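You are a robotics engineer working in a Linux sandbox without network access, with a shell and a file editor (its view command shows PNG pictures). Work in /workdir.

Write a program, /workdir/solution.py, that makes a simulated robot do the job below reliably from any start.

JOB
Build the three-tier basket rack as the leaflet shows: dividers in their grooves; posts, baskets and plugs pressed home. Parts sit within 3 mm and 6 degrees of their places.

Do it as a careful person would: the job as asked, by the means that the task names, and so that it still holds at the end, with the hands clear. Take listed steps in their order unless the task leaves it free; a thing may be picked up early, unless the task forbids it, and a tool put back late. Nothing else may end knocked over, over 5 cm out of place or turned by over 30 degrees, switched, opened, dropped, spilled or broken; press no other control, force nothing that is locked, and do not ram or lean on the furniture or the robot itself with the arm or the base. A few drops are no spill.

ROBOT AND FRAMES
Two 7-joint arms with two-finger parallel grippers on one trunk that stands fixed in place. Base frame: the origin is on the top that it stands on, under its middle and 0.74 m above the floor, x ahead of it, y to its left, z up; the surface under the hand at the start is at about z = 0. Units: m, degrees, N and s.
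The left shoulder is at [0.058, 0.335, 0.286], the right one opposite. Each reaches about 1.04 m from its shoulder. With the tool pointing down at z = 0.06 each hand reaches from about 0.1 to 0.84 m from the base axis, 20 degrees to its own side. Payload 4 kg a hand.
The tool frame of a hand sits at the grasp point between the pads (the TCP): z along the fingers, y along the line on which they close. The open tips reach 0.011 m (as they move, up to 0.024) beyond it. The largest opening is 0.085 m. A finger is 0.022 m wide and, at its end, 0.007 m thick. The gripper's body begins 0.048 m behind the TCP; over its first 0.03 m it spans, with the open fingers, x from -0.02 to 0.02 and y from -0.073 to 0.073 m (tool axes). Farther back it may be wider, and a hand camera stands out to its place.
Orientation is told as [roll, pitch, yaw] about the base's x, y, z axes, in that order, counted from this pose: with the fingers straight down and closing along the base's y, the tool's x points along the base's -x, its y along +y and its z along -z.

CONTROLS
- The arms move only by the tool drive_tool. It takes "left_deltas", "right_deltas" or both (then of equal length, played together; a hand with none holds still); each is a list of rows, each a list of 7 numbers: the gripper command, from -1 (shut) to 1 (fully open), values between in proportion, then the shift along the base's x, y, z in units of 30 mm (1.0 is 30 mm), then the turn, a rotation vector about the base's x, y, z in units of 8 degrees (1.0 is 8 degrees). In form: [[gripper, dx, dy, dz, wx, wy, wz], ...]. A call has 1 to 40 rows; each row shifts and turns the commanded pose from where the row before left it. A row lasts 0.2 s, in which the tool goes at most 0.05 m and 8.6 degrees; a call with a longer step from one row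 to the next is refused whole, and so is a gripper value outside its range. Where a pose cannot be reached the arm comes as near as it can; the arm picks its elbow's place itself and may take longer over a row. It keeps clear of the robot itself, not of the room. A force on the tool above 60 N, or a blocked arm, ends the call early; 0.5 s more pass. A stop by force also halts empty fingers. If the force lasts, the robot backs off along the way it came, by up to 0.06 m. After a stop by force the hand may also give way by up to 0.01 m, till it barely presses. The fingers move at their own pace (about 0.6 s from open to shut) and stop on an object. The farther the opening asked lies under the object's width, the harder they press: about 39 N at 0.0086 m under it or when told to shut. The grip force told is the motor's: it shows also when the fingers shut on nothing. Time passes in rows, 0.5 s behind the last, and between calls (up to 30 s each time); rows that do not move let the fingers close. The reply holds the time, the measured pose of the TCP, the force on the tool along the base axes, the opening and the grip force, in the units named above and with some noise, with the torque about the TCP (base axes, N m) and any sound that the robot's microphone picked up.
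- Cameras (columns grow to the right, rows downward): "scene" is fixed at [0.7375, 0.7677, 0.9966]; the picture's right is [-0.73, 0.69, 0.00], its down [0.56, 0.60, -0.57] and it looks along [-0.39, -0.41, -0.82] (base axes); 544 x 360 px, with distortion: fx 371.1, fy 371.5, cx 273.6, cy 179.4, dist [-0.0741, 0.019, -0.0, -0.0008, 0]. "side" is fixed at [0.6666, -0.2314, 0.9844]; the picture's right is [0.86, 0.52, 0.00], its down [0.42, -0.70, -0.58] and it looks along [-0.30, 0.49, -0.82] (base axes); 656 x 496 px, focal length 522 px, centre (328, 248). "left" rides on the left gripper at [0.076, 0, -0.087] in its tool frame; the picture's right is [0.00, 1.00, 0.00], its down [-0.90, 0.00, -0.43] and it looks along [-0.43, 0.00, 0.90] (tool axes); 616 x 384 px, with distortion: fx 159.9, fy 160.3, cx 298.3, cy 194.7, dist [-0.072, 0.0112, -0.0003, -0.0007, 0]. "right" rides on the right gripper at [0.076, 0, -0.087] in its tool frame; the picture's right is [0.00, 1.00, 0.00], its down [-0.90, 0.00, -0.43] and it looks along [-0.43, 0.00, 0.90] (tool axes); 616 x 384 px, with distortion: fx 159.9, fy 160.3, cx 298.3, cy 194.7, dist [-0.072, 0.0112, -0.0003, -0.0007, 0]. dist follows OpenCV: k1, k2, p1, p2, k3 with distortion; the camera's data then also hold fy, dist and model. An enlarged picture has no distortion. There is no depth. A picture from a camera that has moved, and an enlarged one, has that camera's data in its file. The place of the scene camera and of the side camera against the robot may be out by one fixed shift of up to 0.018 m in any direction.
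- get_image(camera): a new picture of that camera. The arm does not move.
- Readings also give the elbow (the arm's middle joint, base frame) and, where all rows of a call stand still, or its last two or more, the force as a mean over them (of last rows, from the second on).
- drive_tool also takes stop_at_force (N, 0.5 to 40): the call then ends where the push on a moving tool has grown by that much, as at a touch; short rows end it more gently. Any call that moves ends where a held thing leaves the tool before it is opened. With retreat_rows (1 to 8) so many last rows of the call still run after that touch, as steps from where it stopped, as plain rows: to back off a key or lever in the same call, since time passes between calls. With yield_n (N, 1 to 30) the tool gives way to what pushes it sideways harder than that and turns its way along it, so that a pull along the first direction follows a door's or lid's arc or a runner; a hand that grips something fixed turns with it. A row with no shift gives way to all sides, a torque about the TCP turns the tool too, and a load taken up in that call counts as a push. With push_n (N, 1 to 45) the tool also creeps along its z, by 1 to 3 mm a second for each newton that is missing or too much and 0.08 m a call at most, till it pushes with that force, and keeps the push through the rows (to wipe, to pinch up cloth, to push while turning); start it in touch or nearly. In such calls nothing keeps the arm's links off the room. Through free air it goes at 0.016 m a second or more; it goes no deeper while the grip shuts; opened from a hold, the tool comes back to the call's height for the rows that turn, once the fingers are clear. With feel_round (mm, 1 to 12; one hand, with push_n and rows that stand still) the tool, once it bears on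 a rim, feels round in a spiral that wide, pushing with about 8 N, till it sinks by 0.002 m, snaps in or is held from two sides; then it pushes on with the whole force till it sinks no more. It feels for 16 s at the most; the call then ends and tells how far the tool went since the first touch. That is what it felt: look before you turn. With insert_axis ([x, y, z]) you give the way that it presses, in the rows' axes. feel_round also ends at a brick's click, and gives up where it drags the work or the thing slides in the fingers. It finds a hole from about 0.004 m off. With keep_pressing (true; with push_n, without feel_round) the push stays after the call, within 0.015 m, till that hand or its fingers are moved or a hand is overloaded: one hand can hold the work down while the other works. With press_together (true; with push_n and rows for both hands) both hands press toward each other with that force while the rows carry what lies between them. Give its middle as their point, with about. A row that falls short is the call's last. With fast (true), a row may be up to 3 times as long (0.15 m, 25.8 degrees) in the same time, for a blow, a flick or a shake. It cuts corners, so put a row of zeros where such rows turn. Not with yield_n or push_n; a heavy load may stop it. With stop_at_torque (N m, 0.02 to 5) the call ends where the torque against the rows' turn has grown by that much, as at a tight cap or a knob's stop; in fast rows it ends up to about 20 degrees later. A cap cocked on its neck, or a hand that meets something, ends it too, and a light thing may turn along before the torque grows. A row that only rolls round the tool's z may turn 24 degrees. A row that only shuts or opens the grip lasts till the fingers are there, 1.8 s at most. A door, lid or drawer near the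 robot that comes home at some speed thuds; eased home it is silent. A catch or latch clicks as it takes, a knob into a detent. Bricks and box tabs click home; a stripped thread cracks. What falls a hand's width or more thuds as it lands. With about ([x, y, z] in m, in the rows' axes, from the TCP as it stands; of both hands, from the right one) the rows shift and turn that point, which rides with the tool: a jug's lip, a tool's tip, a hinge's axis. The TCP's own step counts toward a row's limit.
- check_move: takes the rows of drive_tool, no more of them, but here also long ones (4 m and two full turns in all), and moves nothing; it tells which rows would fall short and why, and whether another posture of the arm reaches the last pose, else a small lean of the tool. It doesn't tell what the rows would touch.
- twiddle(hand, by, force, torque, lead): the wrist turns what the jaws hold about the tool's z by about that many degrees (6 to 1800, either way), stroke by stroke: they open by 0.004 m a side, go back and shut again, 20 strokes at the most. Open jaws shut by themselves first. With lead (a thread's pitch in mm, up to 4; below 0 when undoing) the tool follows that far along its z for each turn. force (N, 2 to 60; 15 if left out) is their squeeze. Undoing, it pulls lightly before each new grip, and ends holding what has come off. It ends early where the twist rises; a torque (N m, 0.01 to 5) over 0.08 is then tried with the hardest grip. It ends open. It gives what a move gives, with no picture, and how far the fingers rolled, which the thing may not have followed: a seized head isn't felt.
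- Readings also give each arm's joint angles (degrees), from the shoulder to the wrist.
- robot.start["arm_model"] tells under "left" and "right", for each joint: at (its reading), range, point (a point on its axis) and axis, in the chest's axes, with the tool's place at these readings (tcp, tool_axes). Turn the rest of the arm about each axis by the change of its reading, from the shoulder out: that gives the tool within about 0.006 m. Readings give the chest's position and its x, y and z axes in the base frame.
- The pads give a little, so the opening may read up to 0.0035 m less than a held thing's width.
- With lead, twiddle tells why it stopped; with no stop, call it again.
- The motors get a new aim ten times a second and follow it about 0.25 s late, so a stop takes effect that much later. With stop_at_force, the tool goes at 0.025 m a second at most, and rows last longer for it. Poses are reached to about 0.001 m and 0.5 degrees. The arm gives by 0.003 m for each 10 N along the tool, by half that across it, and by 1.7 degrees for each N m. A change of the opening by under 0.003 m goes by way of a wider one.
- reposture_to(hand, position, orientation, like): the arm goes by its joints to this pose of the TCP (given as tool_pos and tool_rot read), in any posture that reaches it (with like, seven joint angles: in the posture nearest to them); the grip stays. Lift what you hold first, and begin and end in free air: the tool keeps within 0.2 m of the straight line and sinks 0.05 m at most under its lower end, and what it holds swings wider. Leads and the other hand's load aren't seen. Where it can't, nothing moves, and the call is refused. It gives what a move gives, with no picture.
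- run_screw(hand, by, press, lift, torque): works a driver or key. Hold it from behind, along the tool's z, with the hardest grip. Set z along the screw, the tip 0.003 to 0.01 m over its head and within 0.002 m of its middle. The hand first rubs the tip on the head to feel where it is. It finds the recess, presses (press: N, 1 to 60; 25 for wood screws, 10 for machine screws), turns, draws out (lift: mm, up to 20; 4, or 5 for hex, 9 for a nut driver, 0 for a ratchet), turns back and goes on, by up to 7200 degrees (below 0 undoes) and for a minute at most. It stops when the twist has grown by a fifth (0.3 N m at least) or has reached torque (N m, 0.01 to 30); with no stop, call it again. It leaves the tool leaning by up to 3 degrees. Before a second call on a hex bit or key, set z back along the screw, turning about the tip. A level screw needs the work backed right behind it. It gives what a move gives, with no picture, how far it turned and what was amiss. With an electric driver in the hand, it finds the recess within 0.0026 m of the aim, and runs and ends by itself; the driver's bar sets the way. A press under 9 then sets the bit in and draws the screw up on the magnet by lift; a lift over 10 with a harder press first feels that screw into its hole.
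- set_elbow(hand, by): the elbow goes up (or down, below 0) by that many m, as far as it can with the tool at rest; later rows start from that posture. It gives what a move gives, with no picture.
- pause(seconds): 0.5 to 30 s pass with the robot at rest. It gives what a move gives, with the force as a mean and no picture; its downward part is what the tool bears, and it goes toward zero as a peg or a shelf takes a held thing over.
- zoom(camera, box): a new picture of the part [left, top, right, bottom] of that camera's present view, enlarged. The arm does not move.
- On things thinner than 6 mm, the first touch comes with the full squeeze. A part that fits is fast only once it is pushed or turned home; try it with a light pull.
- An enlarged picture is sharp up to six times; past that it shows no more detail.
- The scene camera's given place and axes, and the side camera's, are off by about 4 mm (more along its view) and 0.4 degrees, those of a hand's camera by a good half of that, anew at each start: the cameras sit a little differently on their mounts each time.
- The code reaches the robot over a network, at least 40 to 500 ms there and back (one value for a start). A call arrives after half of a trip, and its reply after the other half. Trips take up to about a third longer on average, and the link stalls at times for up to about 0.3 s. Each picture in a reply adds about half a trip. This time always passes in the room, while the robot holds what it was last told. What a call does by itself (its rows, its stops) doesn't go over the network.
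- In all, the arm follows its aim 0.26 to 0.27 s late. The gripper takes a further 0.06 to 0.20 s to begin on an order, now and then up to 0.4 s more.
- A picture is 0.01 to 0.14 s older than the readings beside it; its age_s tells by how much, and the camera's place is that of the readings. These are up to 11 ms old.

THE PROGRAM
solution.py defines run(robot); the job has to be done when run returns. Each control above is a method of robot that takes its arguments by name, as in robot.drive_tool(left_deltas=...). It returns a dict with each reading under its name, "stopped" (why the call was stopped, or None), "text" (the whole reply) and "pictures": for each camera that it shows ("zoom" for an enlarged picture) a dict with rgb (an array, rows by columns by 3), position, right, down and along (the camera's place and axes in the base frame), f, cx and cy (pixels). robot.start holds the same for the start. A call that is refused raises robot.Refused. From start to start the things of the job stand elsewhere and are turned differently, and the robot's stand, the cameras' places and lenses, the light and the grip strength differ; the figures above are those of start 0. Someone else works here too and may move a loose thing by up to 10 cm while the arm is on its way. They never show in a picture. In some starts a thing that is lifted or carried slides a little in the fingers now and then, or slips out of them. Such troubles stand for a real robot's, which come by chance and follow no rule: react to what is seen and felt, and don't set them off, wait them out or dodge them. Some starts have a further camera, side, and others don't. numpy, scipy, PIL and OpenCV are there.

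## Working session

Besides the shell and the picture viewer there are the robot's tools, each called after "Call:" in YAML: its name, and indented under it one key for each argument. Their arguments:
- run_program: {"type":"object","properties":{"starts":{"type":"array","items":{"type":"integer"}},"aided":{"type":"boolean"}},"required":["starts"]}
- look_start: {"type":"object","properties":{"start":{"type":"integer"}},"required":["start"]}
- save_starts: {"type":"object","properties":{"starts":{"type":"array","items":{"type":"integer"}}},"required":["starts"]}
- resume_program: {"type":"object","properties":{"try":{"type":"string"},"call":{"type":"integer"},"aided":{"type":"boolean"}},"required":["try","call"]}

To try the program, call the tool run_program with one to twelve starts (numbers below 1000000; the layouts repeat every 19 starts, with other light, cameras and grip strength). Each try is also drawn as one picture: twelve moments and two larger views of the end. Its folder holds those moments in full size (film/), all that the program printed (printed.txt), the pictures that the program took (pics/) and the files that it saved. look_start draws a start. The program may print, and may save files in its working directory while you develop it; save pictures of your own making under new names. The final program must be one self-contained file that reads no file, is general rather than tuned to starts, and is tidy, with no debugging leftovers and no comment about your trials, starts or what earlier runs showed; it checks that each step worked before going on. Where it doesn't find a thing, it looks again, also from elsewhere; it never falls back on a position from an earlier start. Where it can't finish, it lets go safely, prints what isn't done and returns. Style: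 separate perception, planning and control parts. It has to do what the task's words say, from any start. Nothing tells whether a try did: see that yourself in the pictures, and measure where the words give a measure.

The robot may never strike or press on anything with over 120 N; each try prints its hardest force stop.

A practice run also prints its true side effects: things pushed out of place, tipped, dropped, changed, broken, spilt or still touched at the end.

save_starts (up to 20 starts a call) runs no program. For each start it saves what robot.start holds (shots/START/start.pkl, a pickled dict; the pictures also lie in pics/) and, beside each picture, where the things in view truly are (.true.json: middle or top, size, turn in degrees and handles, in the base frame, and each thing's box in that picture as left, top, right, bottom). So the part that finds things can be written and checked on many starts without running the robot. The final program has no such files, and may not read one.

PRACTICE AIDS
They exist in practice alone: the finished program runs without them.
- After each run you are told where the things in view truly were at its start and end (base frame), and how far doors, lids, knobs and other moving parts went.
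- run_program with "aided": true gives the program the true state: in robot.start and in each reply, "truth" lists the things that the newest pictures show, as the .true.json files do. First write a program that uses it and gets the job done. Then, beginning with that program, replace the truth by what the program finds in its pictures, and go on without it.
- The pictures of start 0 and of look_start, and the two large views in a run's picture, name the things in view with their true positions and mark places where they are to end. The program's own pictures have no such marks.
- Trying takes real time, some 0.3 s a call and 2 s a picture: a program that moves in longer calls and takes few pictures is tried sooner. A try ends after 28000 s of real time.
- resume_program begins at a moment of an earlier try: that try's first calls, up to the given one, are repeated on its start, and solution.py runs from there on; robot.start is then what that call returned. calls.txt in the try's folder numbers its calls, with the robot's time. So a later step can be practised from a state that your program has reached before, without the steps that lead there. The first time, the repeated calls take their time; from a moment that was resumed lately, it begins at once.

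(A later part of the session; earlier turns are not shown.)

Call:
run_program:
  starts: [0,1,2,4,6,8,9,10,11,12,13,14]
  aided: true

```text
start 0: the program ran to its end; ended at 20 s after 6 calls; force stops 0; side effects: none; picture: runs/012_start0/film.png
truly, at the start (base frame, m): grey divider middle [0.385, 0.55, 0.037], turned 90.0 degrees; grey divider middle [0.385, 0.595, 0.037], turned 90.0 degrees; grey divider middle [0.385, 0.64, 0.037], turned 90.0 degrees; grey divider middle [0.385, 0.685, 0.037], turned 90.0 degrees; pink basket middle [0.192, -0.032, 0.036], turned 68.0 degrees; yellow basket middle [0.218, 0.605, 0.036], turned 90.0 degrees; short post middle [0.415, -0.105, 0.067], turned 90.0 degrees; short post middle [0.415, -0.059, 0.067], turned 90.0 degrees; short post middle [0.415, -0.013, 0.067], turned 90.0 degrees; short post middle [0.415, 0.033, 0.067], turned 90.0 degrees; short post middle [0.35, -0.105, 0.067], turned 90.0 degrees; short post middle [0.35, -0.059, 0.067], turned 90.0 degrees; short post middle [0.35, -0.013, 0.067], turned 90.0 degrees; short post middle [0.35, 0.033, 0.067], turned 90.0 degrees; domed plug middle [0.343, 0.125, 0.024], turned -44.0 degrees; domed plug middle [0.484, 0.213, 0.012], turned 135.0 degrees
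truly, at the end (base frame, m): grey divider middle [0.385, 0.55, 0.037], turned 90.0 degrees; grey divider middle [0.385, 0.595, 0.037], turned 90.0 degrees; grey divider middle [0.385, 0.64, 0.037], turned 90.0 degrees; grey divider middle [0.385, 0.685, 0.037], turned 90.0 degrees; pink basket middle [0.192, -0.032, 0.036], turned 68.0 degrees; yellow basket middle [0.218, 0.605, 0.036], turned 90.0 degrees; short post middle [0.415, -0.105, 0.067], turned 90.0 degrees; short post middle [0.415, -0.059, 0.067], turned 90.0 degrees; short post middle [0.415, -0.013, 0.067], turned 90.0 degrees; short post middle [0.415, 0.033, 0.067], turned 90.0 degrees; short post middle [0.35, -0.105, 0.067], turned 90.0 degrees; short post middle [0.35, -0.059, 0.067], turned 90.0 degrees; short post middle [0.35, -0.013, 0.067], turned 90.0 degrees; short post middle [0.35, 0.033, 0.067], turned 90.0 degrees; domed plug middle [0.343, 0.125, 0.024], turned -44.0 degrees; domed plug middle [0.484, 0.213, 0.012], turned 135.0 degrees

start 1: the program ran to its end; ended at 21 s after 6 calls; force stops 0; side effects: none; picture: runs/012_start1/film.png
truly, at the start (base frame, m): grey divider middle [0.385, 0.55, 0.037], turned 90.0 degrees; grey divider middle [0.385, 0.595, 0.037], turned 90.0 degrees; grey divider middle [0.385, 0.64, 0.037], turned 90.0 degrees; grey divider middle [0.385, 0.685, 0.037], turned 90.0 degrees; pink basket middle [0.14, 0.013, 0.036], turned -89.0 degrees; yellow basket middle [0.219, 0.633, 0.036], turned -89.0 degrees; short post middle [0.415, -0.105, 0.067], turned 90.0 degrees; short post middle [0.415, -0.059, 0.067], turned 90.0 degrees; short post middle [0.415, -0.013, 0.067], turned 90.0 degrees; short post middle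 [0.415, 0.033, 0.067], turned 90.0 degrees; short post middle [0.35, -0.105, 0.067], turned 90.0 degrees; short post middle [0.35, -0.059, 0.067], turned 90.0 degrees; short post middle [0.35, -0.013, 0.067], turned 90.0 degrees; short post middle [0.35, 0.033, 0.067], turned 90.0 degrees; domed plug middle [0.35, -0.189, 0.012], turned 175.0 degrees; domed plug middle [0.417, 0.482, 0.024], turned -130.0 degrees
truly, at the end (base frame, m): grey divider middle [0.385, 0.55, 0.037], turned 90.0 degrees; grey divider middle [0.385, 0.595, 0.037], turned 90.0 degrees; grey divider middle [0.385, 0.64, 0.037], turned 90.0 degrees; grey divider middle [0.385, 0.685, 0.037], turned 90.0 degrees; pink basket middle [0.14, 0.013, 0.036], turned -89.0 degrees; yellow basket middle [0.219, 0.633, 0.036], turned -89.0 degrees; short post middle [0.415, -0.105, 0.067], turned 90.0 degrees; short post middle [0.415, -0.059, 0.067], turned 90.0 degrees; short post middle [0.415, -0.013, 0.067], turned 90.0 degrees; short post middle [0.415, 0.033, 0.067], turned 90.0 degrees; short post middle [0.35, -0.105, 0.067], turned 90.0 degrees; short post middle [0.35, -0.059, 0.067], turned 90.0 degrees; short post middle [0.35, -0.013, 0.067], turned 90.0 degrees; short post middle [0.35, 0.033, 0.067], turned 90.0 degrees; domed plug middle [0.35, -0.189, 0.012], turned 175.0 degrees; domed plug middle [0.417, 0.482, 0.024], turned -130.0 degrees

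start 2: the program ran to its end; ended at 21 s after 6 calls; force stops 0; side effects: none; picture: runs/012_start2/film.png
truly, at the start (base frame, m): grey divider middle [0.385, 0.55, 0.037], turned 90.0 degrees; grey divider middle [0.385, 0.595, 0.037], turned 90.0 degrees; grey divider middle [0.385, 0.64, 0.037], turned 90.0 degrees; grey divider middle [0.385, 0.685, 0.037], turned 90.0 degrees; pink basket middle [0.181, -0.038, 0.036], turned -108.0 degrees; yellow basket middle [0.218, 0.605, 0.036], turned 90.0 degrees; short post middle [0.415, -0.105, 0.067], turned 90.0 degrees; short post middle [0.415, -0.059, 0.067], turned 90.0 degrees; short post middle [0.415, -0.013, 0.067], turned 90.0 degrees; short post middle [0.415, 0.033, 0.067], turned 90.0 degrees; short post middle [0.35, -0.105, 0.067], turned 90.0 degrees; short post middle [0.35, -0.059, 0.067], turned 90.0 degrees; short post middle [0.35, -0.013, 0.067], turned 90.0 degrees; short post middle [0.35, 0.033, 0.067], turned 90.0 degrees; domed plug middle [0.323, 0.308, 0.024], turned 180.0 degrees; domed plug middle [0.251, 0.13, 0.024], turned 95.0 degrees
truly, at the end (base frame, m): grey divider middle [0.385, 0.55, 0.037], turned 90.0 degrees; grey divider middle [0.385, 0.595, 0.037], turned 90.0 degrees; grey divider middle [0.385, 0.64, 0.037], turned 90.0 degrees; grey divider middle [0.385, 0.685, 0.037], turned 90.0 degrees; pink basket middle [0.181, -0.038, 0.036], turned -108.0 degrees; yellow basket middle [0.218, 0.605, 0.036], turned 90.0 degrees; short post middle [0.415, -0.105, 0.067], turned 90.0 degrees; short post middle [0.415, -0.059, 0.067], turned 90.0 degrees; short post middle [0.415, -0.013, 0.067], turned 90.0 degrees; short post middle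 [0.415, 0.033, 0.067], turned 90.0 degrees; short post middle [0.35, -0.105, 0.067], turned 90.0 degrees; short post middle [0.35, -0.059, 0.067], turned 90.0 degrees; short post middle [0.35, -0.013, 0.067], turned 90.0 degrees; short post middle [0.35, 0.033, 0.067], turned 90.0 degrees; domed plug middle [0.323, 0.308, 0.024], turned 180.0 degrees; domed plug middle [0.251, 0.13, 0.024], turned 95.0 degrees

start 4: the program ran to its end; ended at 20 s after 6 calls; force stops 0; side effects: none; picture: runs/012_start4/film.png
truly, at the start (base frame, m): grey divider middle [0.385, 0.55, 0.037], turned 90.0 degrees; grey divider middle [0.385, 0.595, 0.037], turned 90.0 degrees; grey divider middle [0.385, 0.64, 0.037], turned 90.0 degrees; grey divider middle [0.385, 0.685, 0.037], turned 90.0 degrees; pink basket middle [0.218, -0.12, 0.036], turned 107.0 degrees; yellow basket middle [0.218, 0.605, 0.036], turned 90.0 degrees; short post middle [0.415, -0.105, 0.067], turned 90.0 degrees; short post middle [0.415, -0.059, 0.067], turned 90.0 degrees; short post middle [0.415, -0.013, 0.067], turned 90.0 degrees; short post middle [0.415, 0.033, 0.067], turned 90.0 degrees; short post middle [0.35, -0.105, 0.067], turned 90.0 degrees; short post middle [0.35, -0.059, 0.067], turned 90.0 degrees; short post middle [0.35, -0.013, 0.067], turned 90.0 degrees; short post middle [0.35, 0.033, 0.067], turned 90.0 degrees; domed plug middle [0.349, 0.227, 0.024], turned 164.0 degrees; domed plug middle [0.397, 0.314, 0.024], turned -44.0 degrees
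truly, at the end (base frame, m): grey divider middle [0.385, 0.55, 0.037], turned 90.0 degrees; grey divider middle [0.385, 0.595, 0.037], turned 90.0 degrees; grey divider middle [0.385, 0.64, 0.037], turned 90.0 degrees; grey divider middle [0.385, 0.685, 0.037], turned 90.0 degrees; pink basket middle [0.218, -0.12, 0.036], turned 107.0 degrees; yellow basket middle [0.218, 0.605, 0.036], turned 90.0 degrees; short post middle [0.415, -0.105, 0.067], turned 90.0 degrees; short post middle [0.415, -0.059, 0.067], turned 90.0 degrees; short post middle [0.415, -0.013, 0.067], turned 90.0 degrees; short post middle [0.415, 0.033, 0.067], turned 90.0 degrees; short post middle [0.35, -0.105, 0.067], turned 90.0 degrees; short post middle [0.35, -0.059, 0.067], turned 90.0 degrees; short post middle [0.35, -0.013, 0.067], turned 90.0 degrees; short post middle [0.35, 0.033, 0.067], turned 90.0 degrees; domed plug middle [0.349, 0.227, 0.024], turned 164.0 degrees; domed plug middle [0.397, 0.314, 0.024], turned -44.0 degrees

start 6: the program ran to its end; ended at 24 s after 6 calls; force stops 0; side effects: none; picture: runs/012_start6/film.png
truly, at the start (base frame, m): grey divider middle [0.385, 0.55, 0.037], turned 90.0 degrees; grey divider middle [0.385, 0.595, 0.037], turned 90.0 degrees; grey divider middle [0.385, 0.64, 0.037], turned 90.0 degrees; grey divider middle [0.385, 0.685, 0.037], turned 90.0 degrees; pink basket middle [0.208, -0.026, 0.036], turned 76.0 degrees; yellow basket middle [0.218, 0.605, 0.036], turned 90.0 degrees; short post middle [0.415, -0.105, 0.067], turned 90.0 degrees; short post middle [0.415, -0.059, 0.067], turned 90.0 degrees; short post middle [0.415, -0.013, 0.067], turned 90.0 degrees; short post middle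 [0.415, 0.033, 0.067], turned 90.0 degrees; short post middle [0.35, -0.105, 0.067], turned 90.0 degrees; short post middle [0.35, -0.059, 0.067], turned 90.0 degrees; short post middle [0.35, -0.013, 0.067], turned 90.0 degrees; short post middle [0.35, 0.033, 0.067], turned 90.0 degrees; domed plug middle [0.455, -0.071, 0.024], turned 46.0 degrees; domed plug middle [0.483, 0.229, 0.012], turned -153.0 degrees
truly, at the end (base frame, m): grey divider middle [0.385, 0.55, 0.037], turned 90.0 degrees; grey divider middle [0.385, 0.595, 0.037], turned 90.0 degrees; grey divider middle [0.385, 0.64, 0.037], turned 90.0 degrees; grey divider middle [0.385, 0.685, 0.037], turned 90.0 degrees; pink basket middle [0.208, -0.026, 0.036], turned 76.0 degrees; yellow basket middle [0.218, 0.605, 0.036], turned 90.0 degrees; short post middle [0.415, -0.105, 0.067], turned 90.0 degrees; short post middle [0.415, -0.059, 0.067], turned 90.0 degrees; short post middle [0.415, -0.013, 0.067], turned 90.0 degrees; short post middle [0.415, 0.033, 0.067], turned 90.0 degrees; short post middle [0.35, -0.105, 0.067], turned 90.0 degrees; short post middle [0.35, -0.059, 0.067], turned 90.0 degrees; short post middle [0.35, -0.013, 0.067], turned 90.0 degrees; short post middle [0.35, 0.033, 0.067], turned 90.0 degrees; domed plug middle [0.455, -0.071, 0.024], turned 46.0 degrees; domed plug middle [0.483, 0.229, 0.012], turned -153.0 degrees

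start 8: the program ran to its end; ended at 20 s after 6 calls; force stops 0; side effects: none; picture: runs/012_start8/film.png
truly, at the start (base frame, m): grey divider middle [0.385, 0.55, 0.037], turned 90.0 degrees; grey divider middle [0.385, 0.595, 0.037], turned 90.0 degrees; grey divider middle [0.385, 0.64, 0.037], turned 90.0 degrees; grey divider middle [0.385, 0.685, 0.037], turned 90.0 degrees; pink basket middle [0.194, -0.067, 0.036], turned 1.0 degrees; yellow basket middle [0.218, 0.605, 0.036], turned 90.0 degrees; short post middle [0.415, -0.105, 0.067], turned 90.0 degrees; short post middle [0.415, -0.059, 0.067], turned 90.0 degrees; short post middle [0.415, -0.013, 0.067], turned 90.0 degrees; short post middle [0.415, 0.033, 0.067], turned 90.0 degrees; short post middle [0.35, -0.105, 0.067], turned 90.0 degrees; short post middle [0.35, -0.059, 0.067], turned 90.0 degrees; short post middle [0.35, -0.013, 0.067], turned 90.0 degrees; short post middle [0.35, 0.033, 0.067], turned 90.0 degrees; domed plug middle [0.443, 0.281, 0.024], turned 179.0 degrees; domed plug middle [0.426, 0.125, 0.024], turned -149.0 degrees
truly, at the end (base frame, m): grey divider middle [0.385, 0.55, 0.037], turned 90.0 degrees; grey divider middle [0.385, 0.595, 0.037], turned 90.0 degrees; grey divider middle [0.385, 0.64, 0.037], turned 90.0 degrees; grey divider middle [0.385, 0.685, 0.037], turned 90.0 degrees; pink basket middle [0.194, -0.067, 0.036], turned 1.0 degrees; yellow basket middle [0.218, 0.605, 0.036], turned 90.0 degrees; short post middle [0.415, -0.105, 0.067], turned 90.0 degrees; short post middle [0.415, -0.059, 0.067], turned 90.0 degrees; short post middle [0.415, -0.013, 0.067], turned 90.0 degrees; short post middle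 [0.415, 0.033, 0.067], turned 90.0 degrees; short post middle [0.35, -0.105, 0.067], turned 90.0 degrees; short post middle [0.35, -0.059, 0.067], turned 90.0 degrees; short post middle [0.35, -0.013, 0.067], turned 90.0 degrees; short post middle [0.35, 0.033, 0.067], turned 90.0 degrees; domed plug middle [0.443, 0.281, 0.024], turned 179.0 degrees; domed plug middle [0.426, 0.125, 0.024], turned -149.0 degrees

start 9: the program ran to its end; ended at 22 s after 6 calls; force stops 0; side effects: none; picture: runs/012_start9/film.png
truly, at the start (base frame, m): grey divider middle [0.385, 0.55, 0.037], turned 90.0 degrees; grey divider middle [0.385, 0.595, 0.037], turned 90.0 degrees; grey divider middle [0.385, 0.64, 0.037], turned 90.0 degrees; grey divider middle [0.385, 0.685, 0.037], turned 90.0 degrees; pink basket middle [0.229, -0.046, 0.036], turned 95.0 degrees; yellow basket middle [0.218, 0.605, 0.036], turned 90.0 degrees; short post middle [0.415, -0.105, 0.067], turned 90.0 degrees; short post middle [0.415, -0.059, 0.067], turned 90.0 degrees; short post middle [0.415, -0.013, 0.067], turned 90.0 degrees; short post middle [0.415, 0.033, 0.067], turned 90.0 degrees; short post middle [0.35, -0.105, 0.067], turned 90.0 degrees; short post middle [0.35, -0.059, 0.067], turned 90.0 degrees; short post middle [0.35, -0.013, 0.067], turned 90.0 degrees; short post middle [0.35, 0.033, 0.067], turned 90.0 degrees; domed plug middle [0.49, 0.437, 0.012], turned -103.0 degrees; domed plug middle [0.368, 0.35, 0.024], turned -33.0 degrees
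truly, at the end (base frame, m): grey divider middle [0.385, 0.55, 0.037], turned 90.0 degrees; grey divider middle [0.385, 0.595, 0.037], turned 90.0 degrees; grey divider middle [0.385, 0.64, 0.037], turned 90.0 degrees; grey divider middle [0.385, 0.685, 0.037], turned 90.0 degrees; pink basket middle [0.229, -0.046, 0.036], turned 95.0 degrees; yellow basket middle [0.218, 0.605, 0.036], turned 90.0 degrees; short post middle [0.415, -0.105, 0.067], turned 90.0 degrees; short post middle [0.415, -0.059, 0.067], turned 90.0 degrees; short post middle [0.415, -0.013, 0.067], turned 90.0 degrees; short post middle [0.415, 0.033, 0.067], turned 90.0 degrees; short post middle [0.35, -0.105, 0.067], turned 90.0 degrees; short post middle [0.35, -0.059, 0.067], turned 90.0 degrees; short post middle [0.35, -0.013, 0.067], turned 90.0 degrees; short post middle [0.35, 0.033, 0.067], turned 90.0 degrees; domed plug middle [0.49, 0.437, 0.012], turned -103.0 degrees; domed plug middle [0.368, 0.35, 0.024], turned -33.0 degrees

start 10: the program ran to its end; ended at 22 s after 6 calls; force stops 0; side effects: none; picture: runs/012_start10/film.png
truly, at the start (base frame, m): grey divider middle [0.385, 0.55, 0.037], turned 90.0 degrees; grey divider middle [0.385, 0.595, 0.037], turned 90.0 degrees; grey divider middle [0.385, 0.64, 0.037], turned 90.0 degrees; grey divider middle [0.385, 0.685, 0.037], turned 90.0 degrees; pink basket middle [0.192, 0.0, 0.036], turned 117.0 degrees; yellow basket middle [0.218, 0.605, 0.036], turned 90.0 degrees; short post middle [0.415, -0.105, 0.067], turned 90.0 degrees; short post middle [0.415, -0.059, 0.067], turned 90.0 degrees; short post middle [0.415, -0.013, 0.067], turned 90.0 degrees; short post middle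 [0.415, 0.033, 0.067], turned 90.0 degrees; short post middle [0.35, -0.105, 0.067], turned 90.0 degrees; short post middle [0.35, -0.059, 0.067], turned 90.0 degrees; short post middle [0.35, -0.013, 0.067], turned 90.0 degrees; short post middle [0.35, 0.033, 0.067], turned 90.0 degrees; domed plug middle [0.438, 0.108, 0.024], turned -152.0 degrees; domed plug middle [0.452, 0.317, 0.024], turned -158.0 degrees
truly, at the end (base frame, m): grey divider middle [0.385, 0.55, 0.037], turned 90.0 degrees; grey divider middle [0.385, 0.595, 0.037], turned 90.0 degrees; grey divider middle [0.385, 0.64, 0.037], turned 90.0 degrees; grey divider middle [0.385, 0.685, 0.037], turned 90.0 degrees; pink basket middle [0.192, 0.0, 0.036], turned 117.0 degrees; yellow basket middle [0.218, 0.605, 0.036], turned 90.0 degrees; short post middle [0.415, -0.105, 0.067], turned 90.0 degrees; short post middle [0.415, -0.059, 0.067], turned 90.0 degrees; short post middle [0.415, -0.013, 0.067], turned 90.0 degrees; short post middle [0.415, 0.033, 0.067], turned 90.0 degrees; short post middle [0.35, -0.105, 0.067], turned 90.0 degrees; short post middle [0.35, -0.059, 0.067], turned 90.0 degrees; short post middle [0.35, -0.013, 0.067], turned 90.0 degrees; short post middle [0.35, 0.033, 0.067], turned 90.0 degrees; domed plug middle [0.438, 0.108, 0.024], turned -152.0 degrees; domed plug middle [0.452, 0.317, 0.024], turned -158.0 degrees

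start 11: the program ran to its end; ended at 22 s after 6 calls; force stops 0; side effects: none; picture: runs/012_start11/film.png
truly, at the start (base frame, m): grey divider middle [0.385, 0.55, 0.037], turned 90.0 degrees; grey divider middle [0.385, 0.595, 0.037], turned 90.0 degrees; grey divider middle [0.385, 0.64, 0.037], turned 90.0 degrees; grey divider middle [0.385, 0.685, 0.037], turned 90.0 degrees; pink basket middle [0.189, 0.021, 0.036], turned -115.0 degrees; yellow basket middle [0.218, 0.605, 0.036], turned 90.0 degrees; short post middle [0.415, -0.105, 0.067], turned 90.0 degrees; short post middle [0.415, -0.059, 0.067], turned 90.0 degrees; short post middle [0.415, -0.013, 0.067], turned 90.0 degrees; short post middle [0.415, 0.033, 0.067], turned 90.0 degrees; short post middle [0.35, -0.105, 0.067], turned 90.0 degrees; short post middle [0.35, -0.059, 0.067], turned 90.0 degrees; short post middle [0.35, -0.013, 0.067], turned 90.0 degrees; short post middle [0.35, 0.033, 0.067], turned 90.0 degrees; domed plug middle [0.439, 0.108, 0.024], turned 0.0 degrees; domed plug middle [0.452, -0.053, 0.024], turned 4.0 degrees
truly, at the end (base frame, m): grey divider middle [0.385, 0.55, 0.037], turned 90.0 degrees; grey divider middle [0.385, 0.595, 0.037], turned 90.0 degrees; grey divider middle [0.385, 0.64, 0.037], turned 90.0 degrees; grey divider middle [0.385, 0.685, 0.037], turned 90.0 degrees; pink basket middle [0.189, 0.021, 0.036], turned -115.0 degrees; yellow basket middle [0.218, 0.605, 0.036], turned 90.0 degrees; short post middle [0.415, -0.105, 0.067], turned 90.0 degrees; short post middle [0.415, -0.059, 0.067], turned 90.0 degrees; short post middle [0.415, -0.013, 0.067], turned 90.0 degrees; short post middle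 [0.415, 0.033, 0.067], turned 90.0 degrees; short post middle [0.35, -0.105, 0.067], turned 90.0 degrees; short post middle [0.35, -0.059, 0.067], turned 90.0 degrees; short post middle [0.35, -0.013, 0.067], turned 90.0 degrees; short post middle [0.35, 0.033, 0.067], turned 90.0 degrees; domed plug middle [0.439, 0.108, 0.024], turned 0.0 degrees; domed plug middle [0.452, -0.053, 0.024], turned 4.0 degrees

start 12: the program ran to its end; ended at 22 s after 6 calls; force stops 0; side effects: none; picture: runs/012_start12/film.png
truly, at the start (base frame, m): grey divider middle [0.435, 0.55, 0.037], turned 90.0 degrees; grey divider middle [0.435, 0.595, 0.037], turned 90.0 degrees; grey divider middle [0.435, 0.64, 0.037], turned 90.0 degrees; grey divider middle [0.435, 0.685, 0.037], turned 90.0 degrees; pink basket middle [0.205, 0.009, 0.036], turned -78.0 degrees; yellow basket middle [0.268, 0.605, 0.036], turned 90.0 degrees; short post middle [0.465, -0.105, 0.067], turned 90.0 degrees; short post middle [0.465, -0.059, 0.067], turned 90.0 degrees; short post middle [0.465, -0.013, 0.067], turned 90.0 degrees; short post middle [0.465, 0.033, 0.067], turned 90.0 degrees; short post middle [0.4, -0.105, 0.067], turned 90.0 degrees; short post middle [0.4, -0.059, 0.067], turned 90.0 degrees; short post middle [0.4, -0.013, 0.067], turned 90.0 degrees; short post middle [0.4, 0.033, 0.067], turned 90.0 degrees; domed plug middle [0.418, 0.127, 0.024], turned 135.0 degrees; domed plug middle [0.422, -0.141, 0.024], turned 4.0 degrees
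truly, at the end (base frame, m): grey divider middle [0.435, 0.55, 0.037], turned 90.0 degrees; grey divider middle [0.435, 0.595, 0.037], turned 90.0 degrees; grey divider middle [0.435, 0.64, 0.037], turned 90.0 degrees; grey divider middle [0.435, 0.685, 0.037], turned 90.0 degrees; pink basket middle [0.205, 0.009, 0.036], turned -78.0 degrees; yellow basket middle [0.268, 0.605, 0.036], turned 90.0 degrees; short post middle [0.465, -0.105, 0.067], turned 90.0 degrees; short post middle [0.465, -0.059, 0.067], turned 90.0 degrees; short post middle [0.465, -0.013, 0.067], turned 90.0 degrees; short post middle [0.465, 0.033, 0.067], turned 90.0 degrees; short post middle [0.4, -0.105, 0.067], turned 90.0 degrees; short post middle [0.4, -0.059, 0.067], turned 90.0 degrees; short post middle [0.4, -0.013, 0.067], turned 90.0 degrees; short post middle [0.4, 0.033, 0.067], turned 90.0 degrees; domed plug middle [0.418, 0.127, 0.024], turned 135.0 degrees; domed plug middle [0.422, -0.141, 0.024], turned 4.0 degrees

start 13: the program ran to its end; ended at 20 s after 6 calls; force stops 0; side effects: none; picture: runs/012_start13/film.png
truly, at the start (base frame, m): grey divider middle [0.385, 0.55, 0.037], turned 90.0 degrees; grey divider middle [0.385, 0.595, 0.037], turned 90.0 degrees; grey divider middle [0.385, 0.64, 0.037], turned 90.0 degrees; grey divider middle [0.385, 0.685, 0.037], turned 90.0 degrees; pink basket middle [0.182, -0.023, 0.036], turned 79.0 degrees; yellow basket middle [0.218, 0.605, 0.036], turned 90.0 degrees; short post middle [0.415, -0.105, 0.067], turned 90.0 degrees; short post middle [0.415, -0.059, 0.067], turned 90.0 degrees; short post middle [0.415, -0.013, 0.067], turned 90.0 degrees; short post middle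 [0.415, 0.033, 0.067], turned 90.0 degrees; short post middle [0.35, -0.105, 0.067], turned 90.0 degrees; short post middle [0.35, -0.059, 0.067], turned 90.0 degrees; short post middle [0.35, -0.013, 0.067], turned 90.0 degrees; short post middle [0.35, 0.033, 0.067], turned 90.0 degrees; domed plug middle [0.456, -0.017, 0.024], turned 65.0 degrees; domed plug middle [0.443, 0.258, 0.024], turned -92.0 degrees
truly, at the end (base frame, m): grey divider middle [0.385, 0.55, 0.037], turned 90.0 degrees; grey divider middle [0.385, 0.595, 0.037], turned 90.0 degrees; grey divider middle [0.385, 0.64, 0.037], turned 90.0 degrees; grey divider middle [0.385, 0.685, 0.037], turned 90.0 degrees; pink basket middle [0.182, -0.023, 0.036], turned 79.0 degrees; yellow basket middle [0.218, 0.605, 0.036], turned 90.0 degrees; short post middle [0.415, -0.105, 0.067], turned 90.0 degrees; short post middle [0.415, -0.059, 0.067], turned 90.0 degrees; short post middle [0.415, -0.013, 0.067], turned 90.0 degrees; short post middle [0.415, 0.033, 0.067], turned 90.0 degrees; short post middle [0.35, -0.105, 0.067], turned 90.0 degrees; short post middle [0.35, -0.059, 0.067], turned 90.0 degrees; short post middle [0.35, -0.013, 0.067], turned 90.0 degrees; short post middle [0.35, 0.033, 0.067], turned 90.0 degrees; domed plug middle [0.456, -0.017, 0.024], turned 65.0 degrees; domed plug middle [0.443, 0.258, 0.024], turned -92.0 degrees

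start 14: the program ran to its end; ended at 21 s after 6 calls; force stops 0; side effects: none; picture: runs/012_start14/film.png
truly, at the start (base frame, m): grey divider middle [0.385, 0.55, 0.037], turned 90.0 degrees; grey divider middle [0.385, 0.595, 0.037], turned 90.0 degrees; grey divider middle [0.385, 0.64, 0.037], turned 90.0 degrees; grey divider middle [0.385, 0.685, 0.037], turned 90.0 degrees; pink basket middle [0.193, -0.024, 0.036], turned -123.0 degrees; yellow basket middle [0.218, 0.605, 0.036], turned 90.0 degrees; short post middle [0.415, -0.105, 0.067], turned 90.0 degrees; short post middle [0.415, -0.059, 0.067], turned 90.0 degrees; short post middle [0.415, -0.013, 0.067], turned 90.0 degrees; short post middle [0.415, 0.033, 0.067], turned 90.0 degrees; short post middle [0.35, -0.105, 0.067], turned 90.0 degrees; short post middle [0.35, -0.059, 0.067], turned 90.0 degrees; short post middle [0.35, -0.013, 0.067], turned 90.0 degrees; short post middle [0.35, 0.033, 0.067], turned 90.0 degrees; domed plug middle [0.344, 0.212, 0.024], turned -117.0 degrees; domed plug middle [0.395, -0.162, 0.012], turned -4.0 degrees
truly, at the end (base frame, m): grey divider middle [0.385, 0.55, 0.037], turned 90.0 degrees; grey divider middle [0.385, 0.595, 0.037], turned 90.0 degrees; grey divider middle [0.385, 0.64, 0.037], turned 90.0 degrees; grey divider middle [0.385, 0.685, 0.037], turned 90.0 degrees; pink basket middle [0.193, -0.024, 0.036], turned -123.0 degrees; yellow basket middle [0.218, 0.605, 0.036], turned 90.0 degrees; short post middle [0.415, -0.105, 0.067], turned 90.0 degrees; short post middle [0.415, -0.059, 0.067], turned 90.0 degrees; short post middle [0.415, -0.013, 0.067], turned 90.0 degrees; short post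 middle [0.415, 0.033, 0.067], turned 90.0 degrees; short post middle [0.35, -0.105, 0.067], turned 90.0 degrees; short post middle [0.35, -0.059, 0.067], turned 90.0 degrees; short post middle [0.35, -0.013, 0.067], turned 90.0 degrees; short post middle [0.35, 0.033, 0.067], turned 90.0 degrees; domed plug middle [0.344, 0.212, 0.024], turned -117.0 degrees; domed plug middle [0.395, -0.162, 0.012], turned -4.0 degrees
```

```bash
cd /workdir; dev/lg 012_start0 260 | grep -v TRUE | tail -22; dev/mm 4 0.8 'runs/012_start0/c*.png' 'runs/012_start4/c*.png' 'runs/012_start12/c*.png'
```

```text
#1 t=10.0 l repos err=[0.1 0.3 0. ] dq=11.2 -> [0.3301, 0.5203, 0.33] [0.0, -0.1, -179.9] F[-0.2, 0.4, -0.3] w=0.0852 
#2 t=19.9 r repos err=[-0.5 -0.3 0. ] dq=0.3 -> [0.3295, -0.0003, 0.33] [-0.2, 0.0, -179.8] F[0.1, 0.6, 0.2] w=0.0853 
#3 zoom {'camera': 'left', 'box': [153, 53, 443, 234]} survey
#4 zoom {'camera': 'left', 'box': [201, 58, 395, 179]} survey3
#5 zoom {'camera': 'right', 'box': [154, 54, 444, 234]} survey
#6 zoom {'camera': 'right', 'box': [202, 58, 396, 179]} survey3
Traceback (most recent call last):
 File "solution.py", line 1084, in run
 e = Exp(robot); e.survey(); B = e.B
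 ~~~~~~~~^^
 File "solution.py", line 962, in survey
 s.W.fixtures.remove(guard); s.B =
 ~~~~~~~~~~~~~~~~~~~^^^^^^^
ValueError: The truth value of an array with more than one element is ambiguous. Use a.any() or a.all()
```

View /workdir/tmp/m.png

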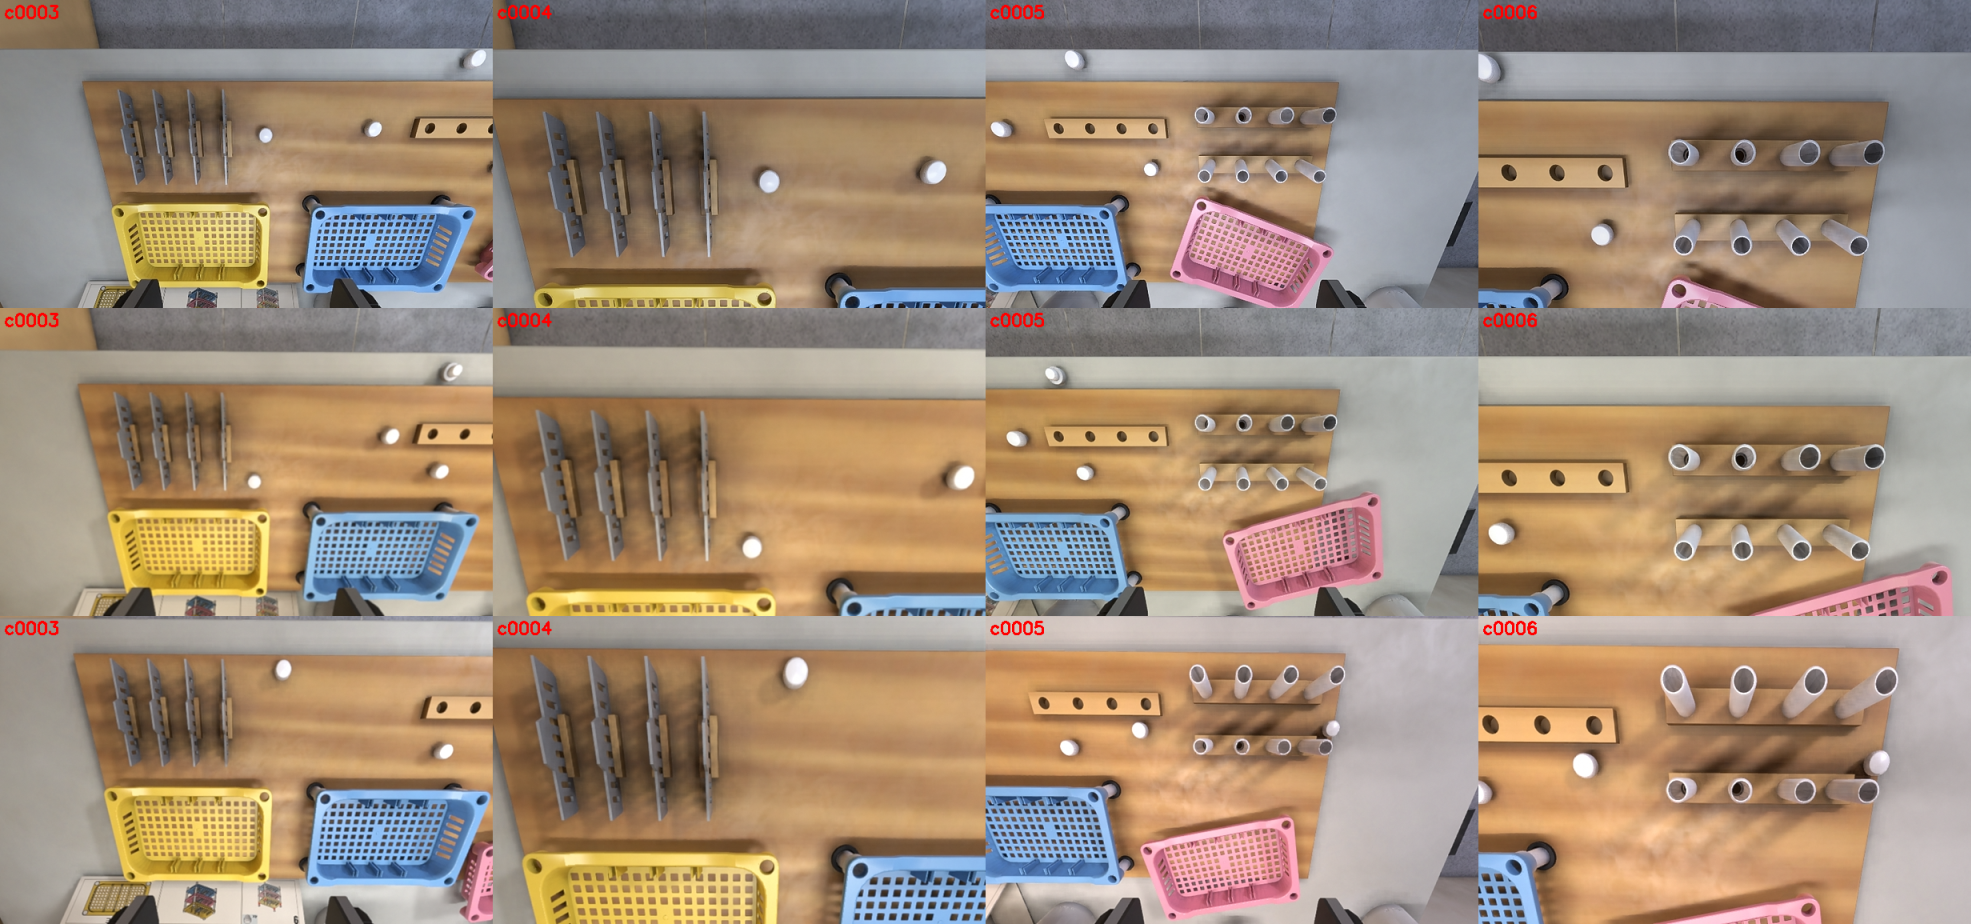

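```bash
cd /workdir && ls && ls src dev runs && wc -l src/* dev/* && cat src/00_head.py src/10_kit.py
```

```text
dev
pics
runs
shots
solution.py
src
start0
tmp
dev:
build
debug.py
e1.py
e2.py
fake.py
geo1.py
geo2.py
geo3.py
geo4.py
geo5.py
kin.py
kin_only.py
lg
lib0.py
mm
off.py
s1.py

runs:
002_start7
003_start7
004_start0
005_start0
006_start0
007_start0
008_start0
008_start3
009_start0
009_start3
009_start5
009_start7
010_start0
010_start3
011_start15
011_start3
011_start5
011_start7
012_start0
012_start1
012_start10
012_start11
012_start12
012_start13
012_start14
012_start2
012_start4
012_start6
012_start8
012_start9

src:
00_head.py
10_kit.py
20_perception.py
30_planning.py
40_control.py
   93 src/00_head.py
   48 src/10_kit.py
  215 src/20_perception.py
  361 src/30_planning.py
  173 src/40_control.py
    5 dev/build
   48 dev/debug.py
  124 dev/e1.py
  153 dev/e2.py
   22 dev/fake.py
   44 dev/geo1.py
   38 dev/geo2.py
   33 dev/geo3.py
   16 dev/geo4.py
   10 dev/geo5.py
   46 dev/kin.py
   34 dev/kin_only.py
    3 dev/lg
   63 dev/lib0.py
    5 dev/mm
   16 dev/off.py
   21 dev/s1.py
 1571 total
"""Builds the three-tier basket rack.

The parts of this file, in order: the kit's measures, perception, planning, control and the job.
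Poses are 4 x 4 matrices in the base frame; lengths are in m, angles in degrees unless named otherwise.
"""
import heapq
import itertools
from dataclasses import dataclass, field

import cv2
import numpy as np
from scipy.optimize import least_squares
from scipy.spatial.transform import Rotation

HANDS = ("left", "right")
UP = np.array([0.0, 0.0, 1.0])


class Trouble(Exception):
    """A step did not work."""


# ======================================================================================
# Poses
# ======================================================================================

def pose_of(position=(0, 0, 0), rotation=None):
    pose = np.eye(4)
    pose[:3, 3] = position
    if rotation is not None:
        pose[:3, :3] = rotation
    return pose


def turned(axes, angles):
    return Rotation.from_euler(axes, angles, degrees=True).as_matrix()


def level_pose(position, yaw=0.0):
    return pose_of(position, turned("z", yaw))


FINGERS_DOWN = np.diag([-1.0, 1.0, -1.0])


def tool_pose(position, yaw=0.0, pitch=0.0, roll=0.0):
    return pose_of(position, turned("xyz", [roll, pitch, yaw]) @ FINGERS_DOWN)


def shifted(pose, shift):
    moved = pose.copy()
    moved[..., :3, 3] += shift
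    return moved


def inverse(pose):
    return pose_of(-pose[:3, :3].T @ pose[:3, 3], pose[:3, :3].T)


def transform(pose, points):
    return np.asarray(points, float) @ pose[:3, :3].T + pose[:3, 3]


def nudged(pose, step):
    """The pose after a shift and a rotation vector (rad), both in its own axes."""
    return pose @ pose_of(step[:3], Rotation.from_rotvec(step[3:6]).as_matrix())


def yaw_of(pose):
    return np.degrees(np.arctan2(pose[1, 0], pose[0, 0]))


def lean_of(pose):
    return np.degrees(np.arccos(np.clip(pose[2, 2], -1, 1)))


def angle_between(a, b):
    return np.degrees(Rotation.from_matrix(a[:3, :3].T @ b[:3, :3]).magnitude())


def gap_between(a, b):
    return np.linalg.norm(a[:3, 3] - b[:3, 3])


def unit(vectors):
    vectors = np.asarray(vectors, float)
    return vectors / np.maximum(np.linalg.norm(vectors, axis=-1, keepdims=True), 1e-12)


def lattice(*axes):
    return np.array(list(itertools.product(*axes)), float)


# ======================================================================================
# The kit. Each part's frame sits in the middle of its top, z up, x along its long side.
# ======================================================================================

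BOARD = 0.012
BASKET_HALF = (0.122, 0.078)
BASKET_HEIGHT = 0.048
SOCKETS = lattice((-0.110, 0.110), (-0.066, 0.066), (0,))
TIER = 0.105
POST_LENGTH, POST_RADIUS, SPIGOT = 0.105, 0.0085, 0.012
DIVIDER_HEIGHT = 0.049
PLUG_HEIGHT, PLUG_RADIUS, PLUG_DOME = 0.023, 0.010, 0.013

# Solids as rounded boxes: middle, half sizes, rounding.
SOLIDS = {
    "basket": [((0, s * 0.071, -0.026), (0.115, 0.007, 0.022), 0) for s in (-1, 1)]
    + [((s * 0.115, 0, -0.024), (0.007, 0.078, 0.024), 0) for s in (-1, 1)]
    + [((0, 0, -0.046), (0.110, 0.066, 0.002), 0)],
    "post": [((0, 0, -POST_LENGTH / 2), (0, 0, POST_LENGTH / 2 - 0.006), POST_RADIUS)],
    "divider": [((0, 0, -0.031), (0.061, 0.0012, 0.018), 0), ((0, 0, -0.007), (0.018, 0.0012, 0.007), 0)],
    "plug": [((0, 0, -PLUG_HEIGHT / 2), (0, 0, 0.003), PLUG_RADIUS)],
}


def _balls(points, radius):
    return np.column_stack([points, np.full(len(points), radius)])


# The same solids as balls (x, y, z, radius), for a part that is carried.
BALLS = {
    "basket": np.vstack([
        _balls(lattice(np.linspace(-0.114, 0.114, 13), (-0.070, 0.070), (-0.008,)), 0.008),
        _balls(lattice((-0.114, 0.114), np.linspace(-0.05, 0.05, 6), (-0.008,)), 0.008),
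        _balls(lattice(np.linspace(-0.099, 0.099, 11), np.linspace(-0.055, 0.055, 6), (-0.040,)), 0.008)]),
    "post": _balls(lattice((0,), (0,), np.linspace(-0.097, -0.008, 9)), POST_RADIUS),
    "divider": _balls(lattice(np.linspace(-0.057, 0.057, 11), (0,), (-0.045, -0.031, -0.017)), 0.004),
    "plug": _balls(lattice((0,), (0,), (-0.009, -0.014)), 0.009),
}


@dataclass(eq=False)
class Part:
    kind: str
    pose: np.ndarray
    colour: str = ""
    fitted: bool = False
```

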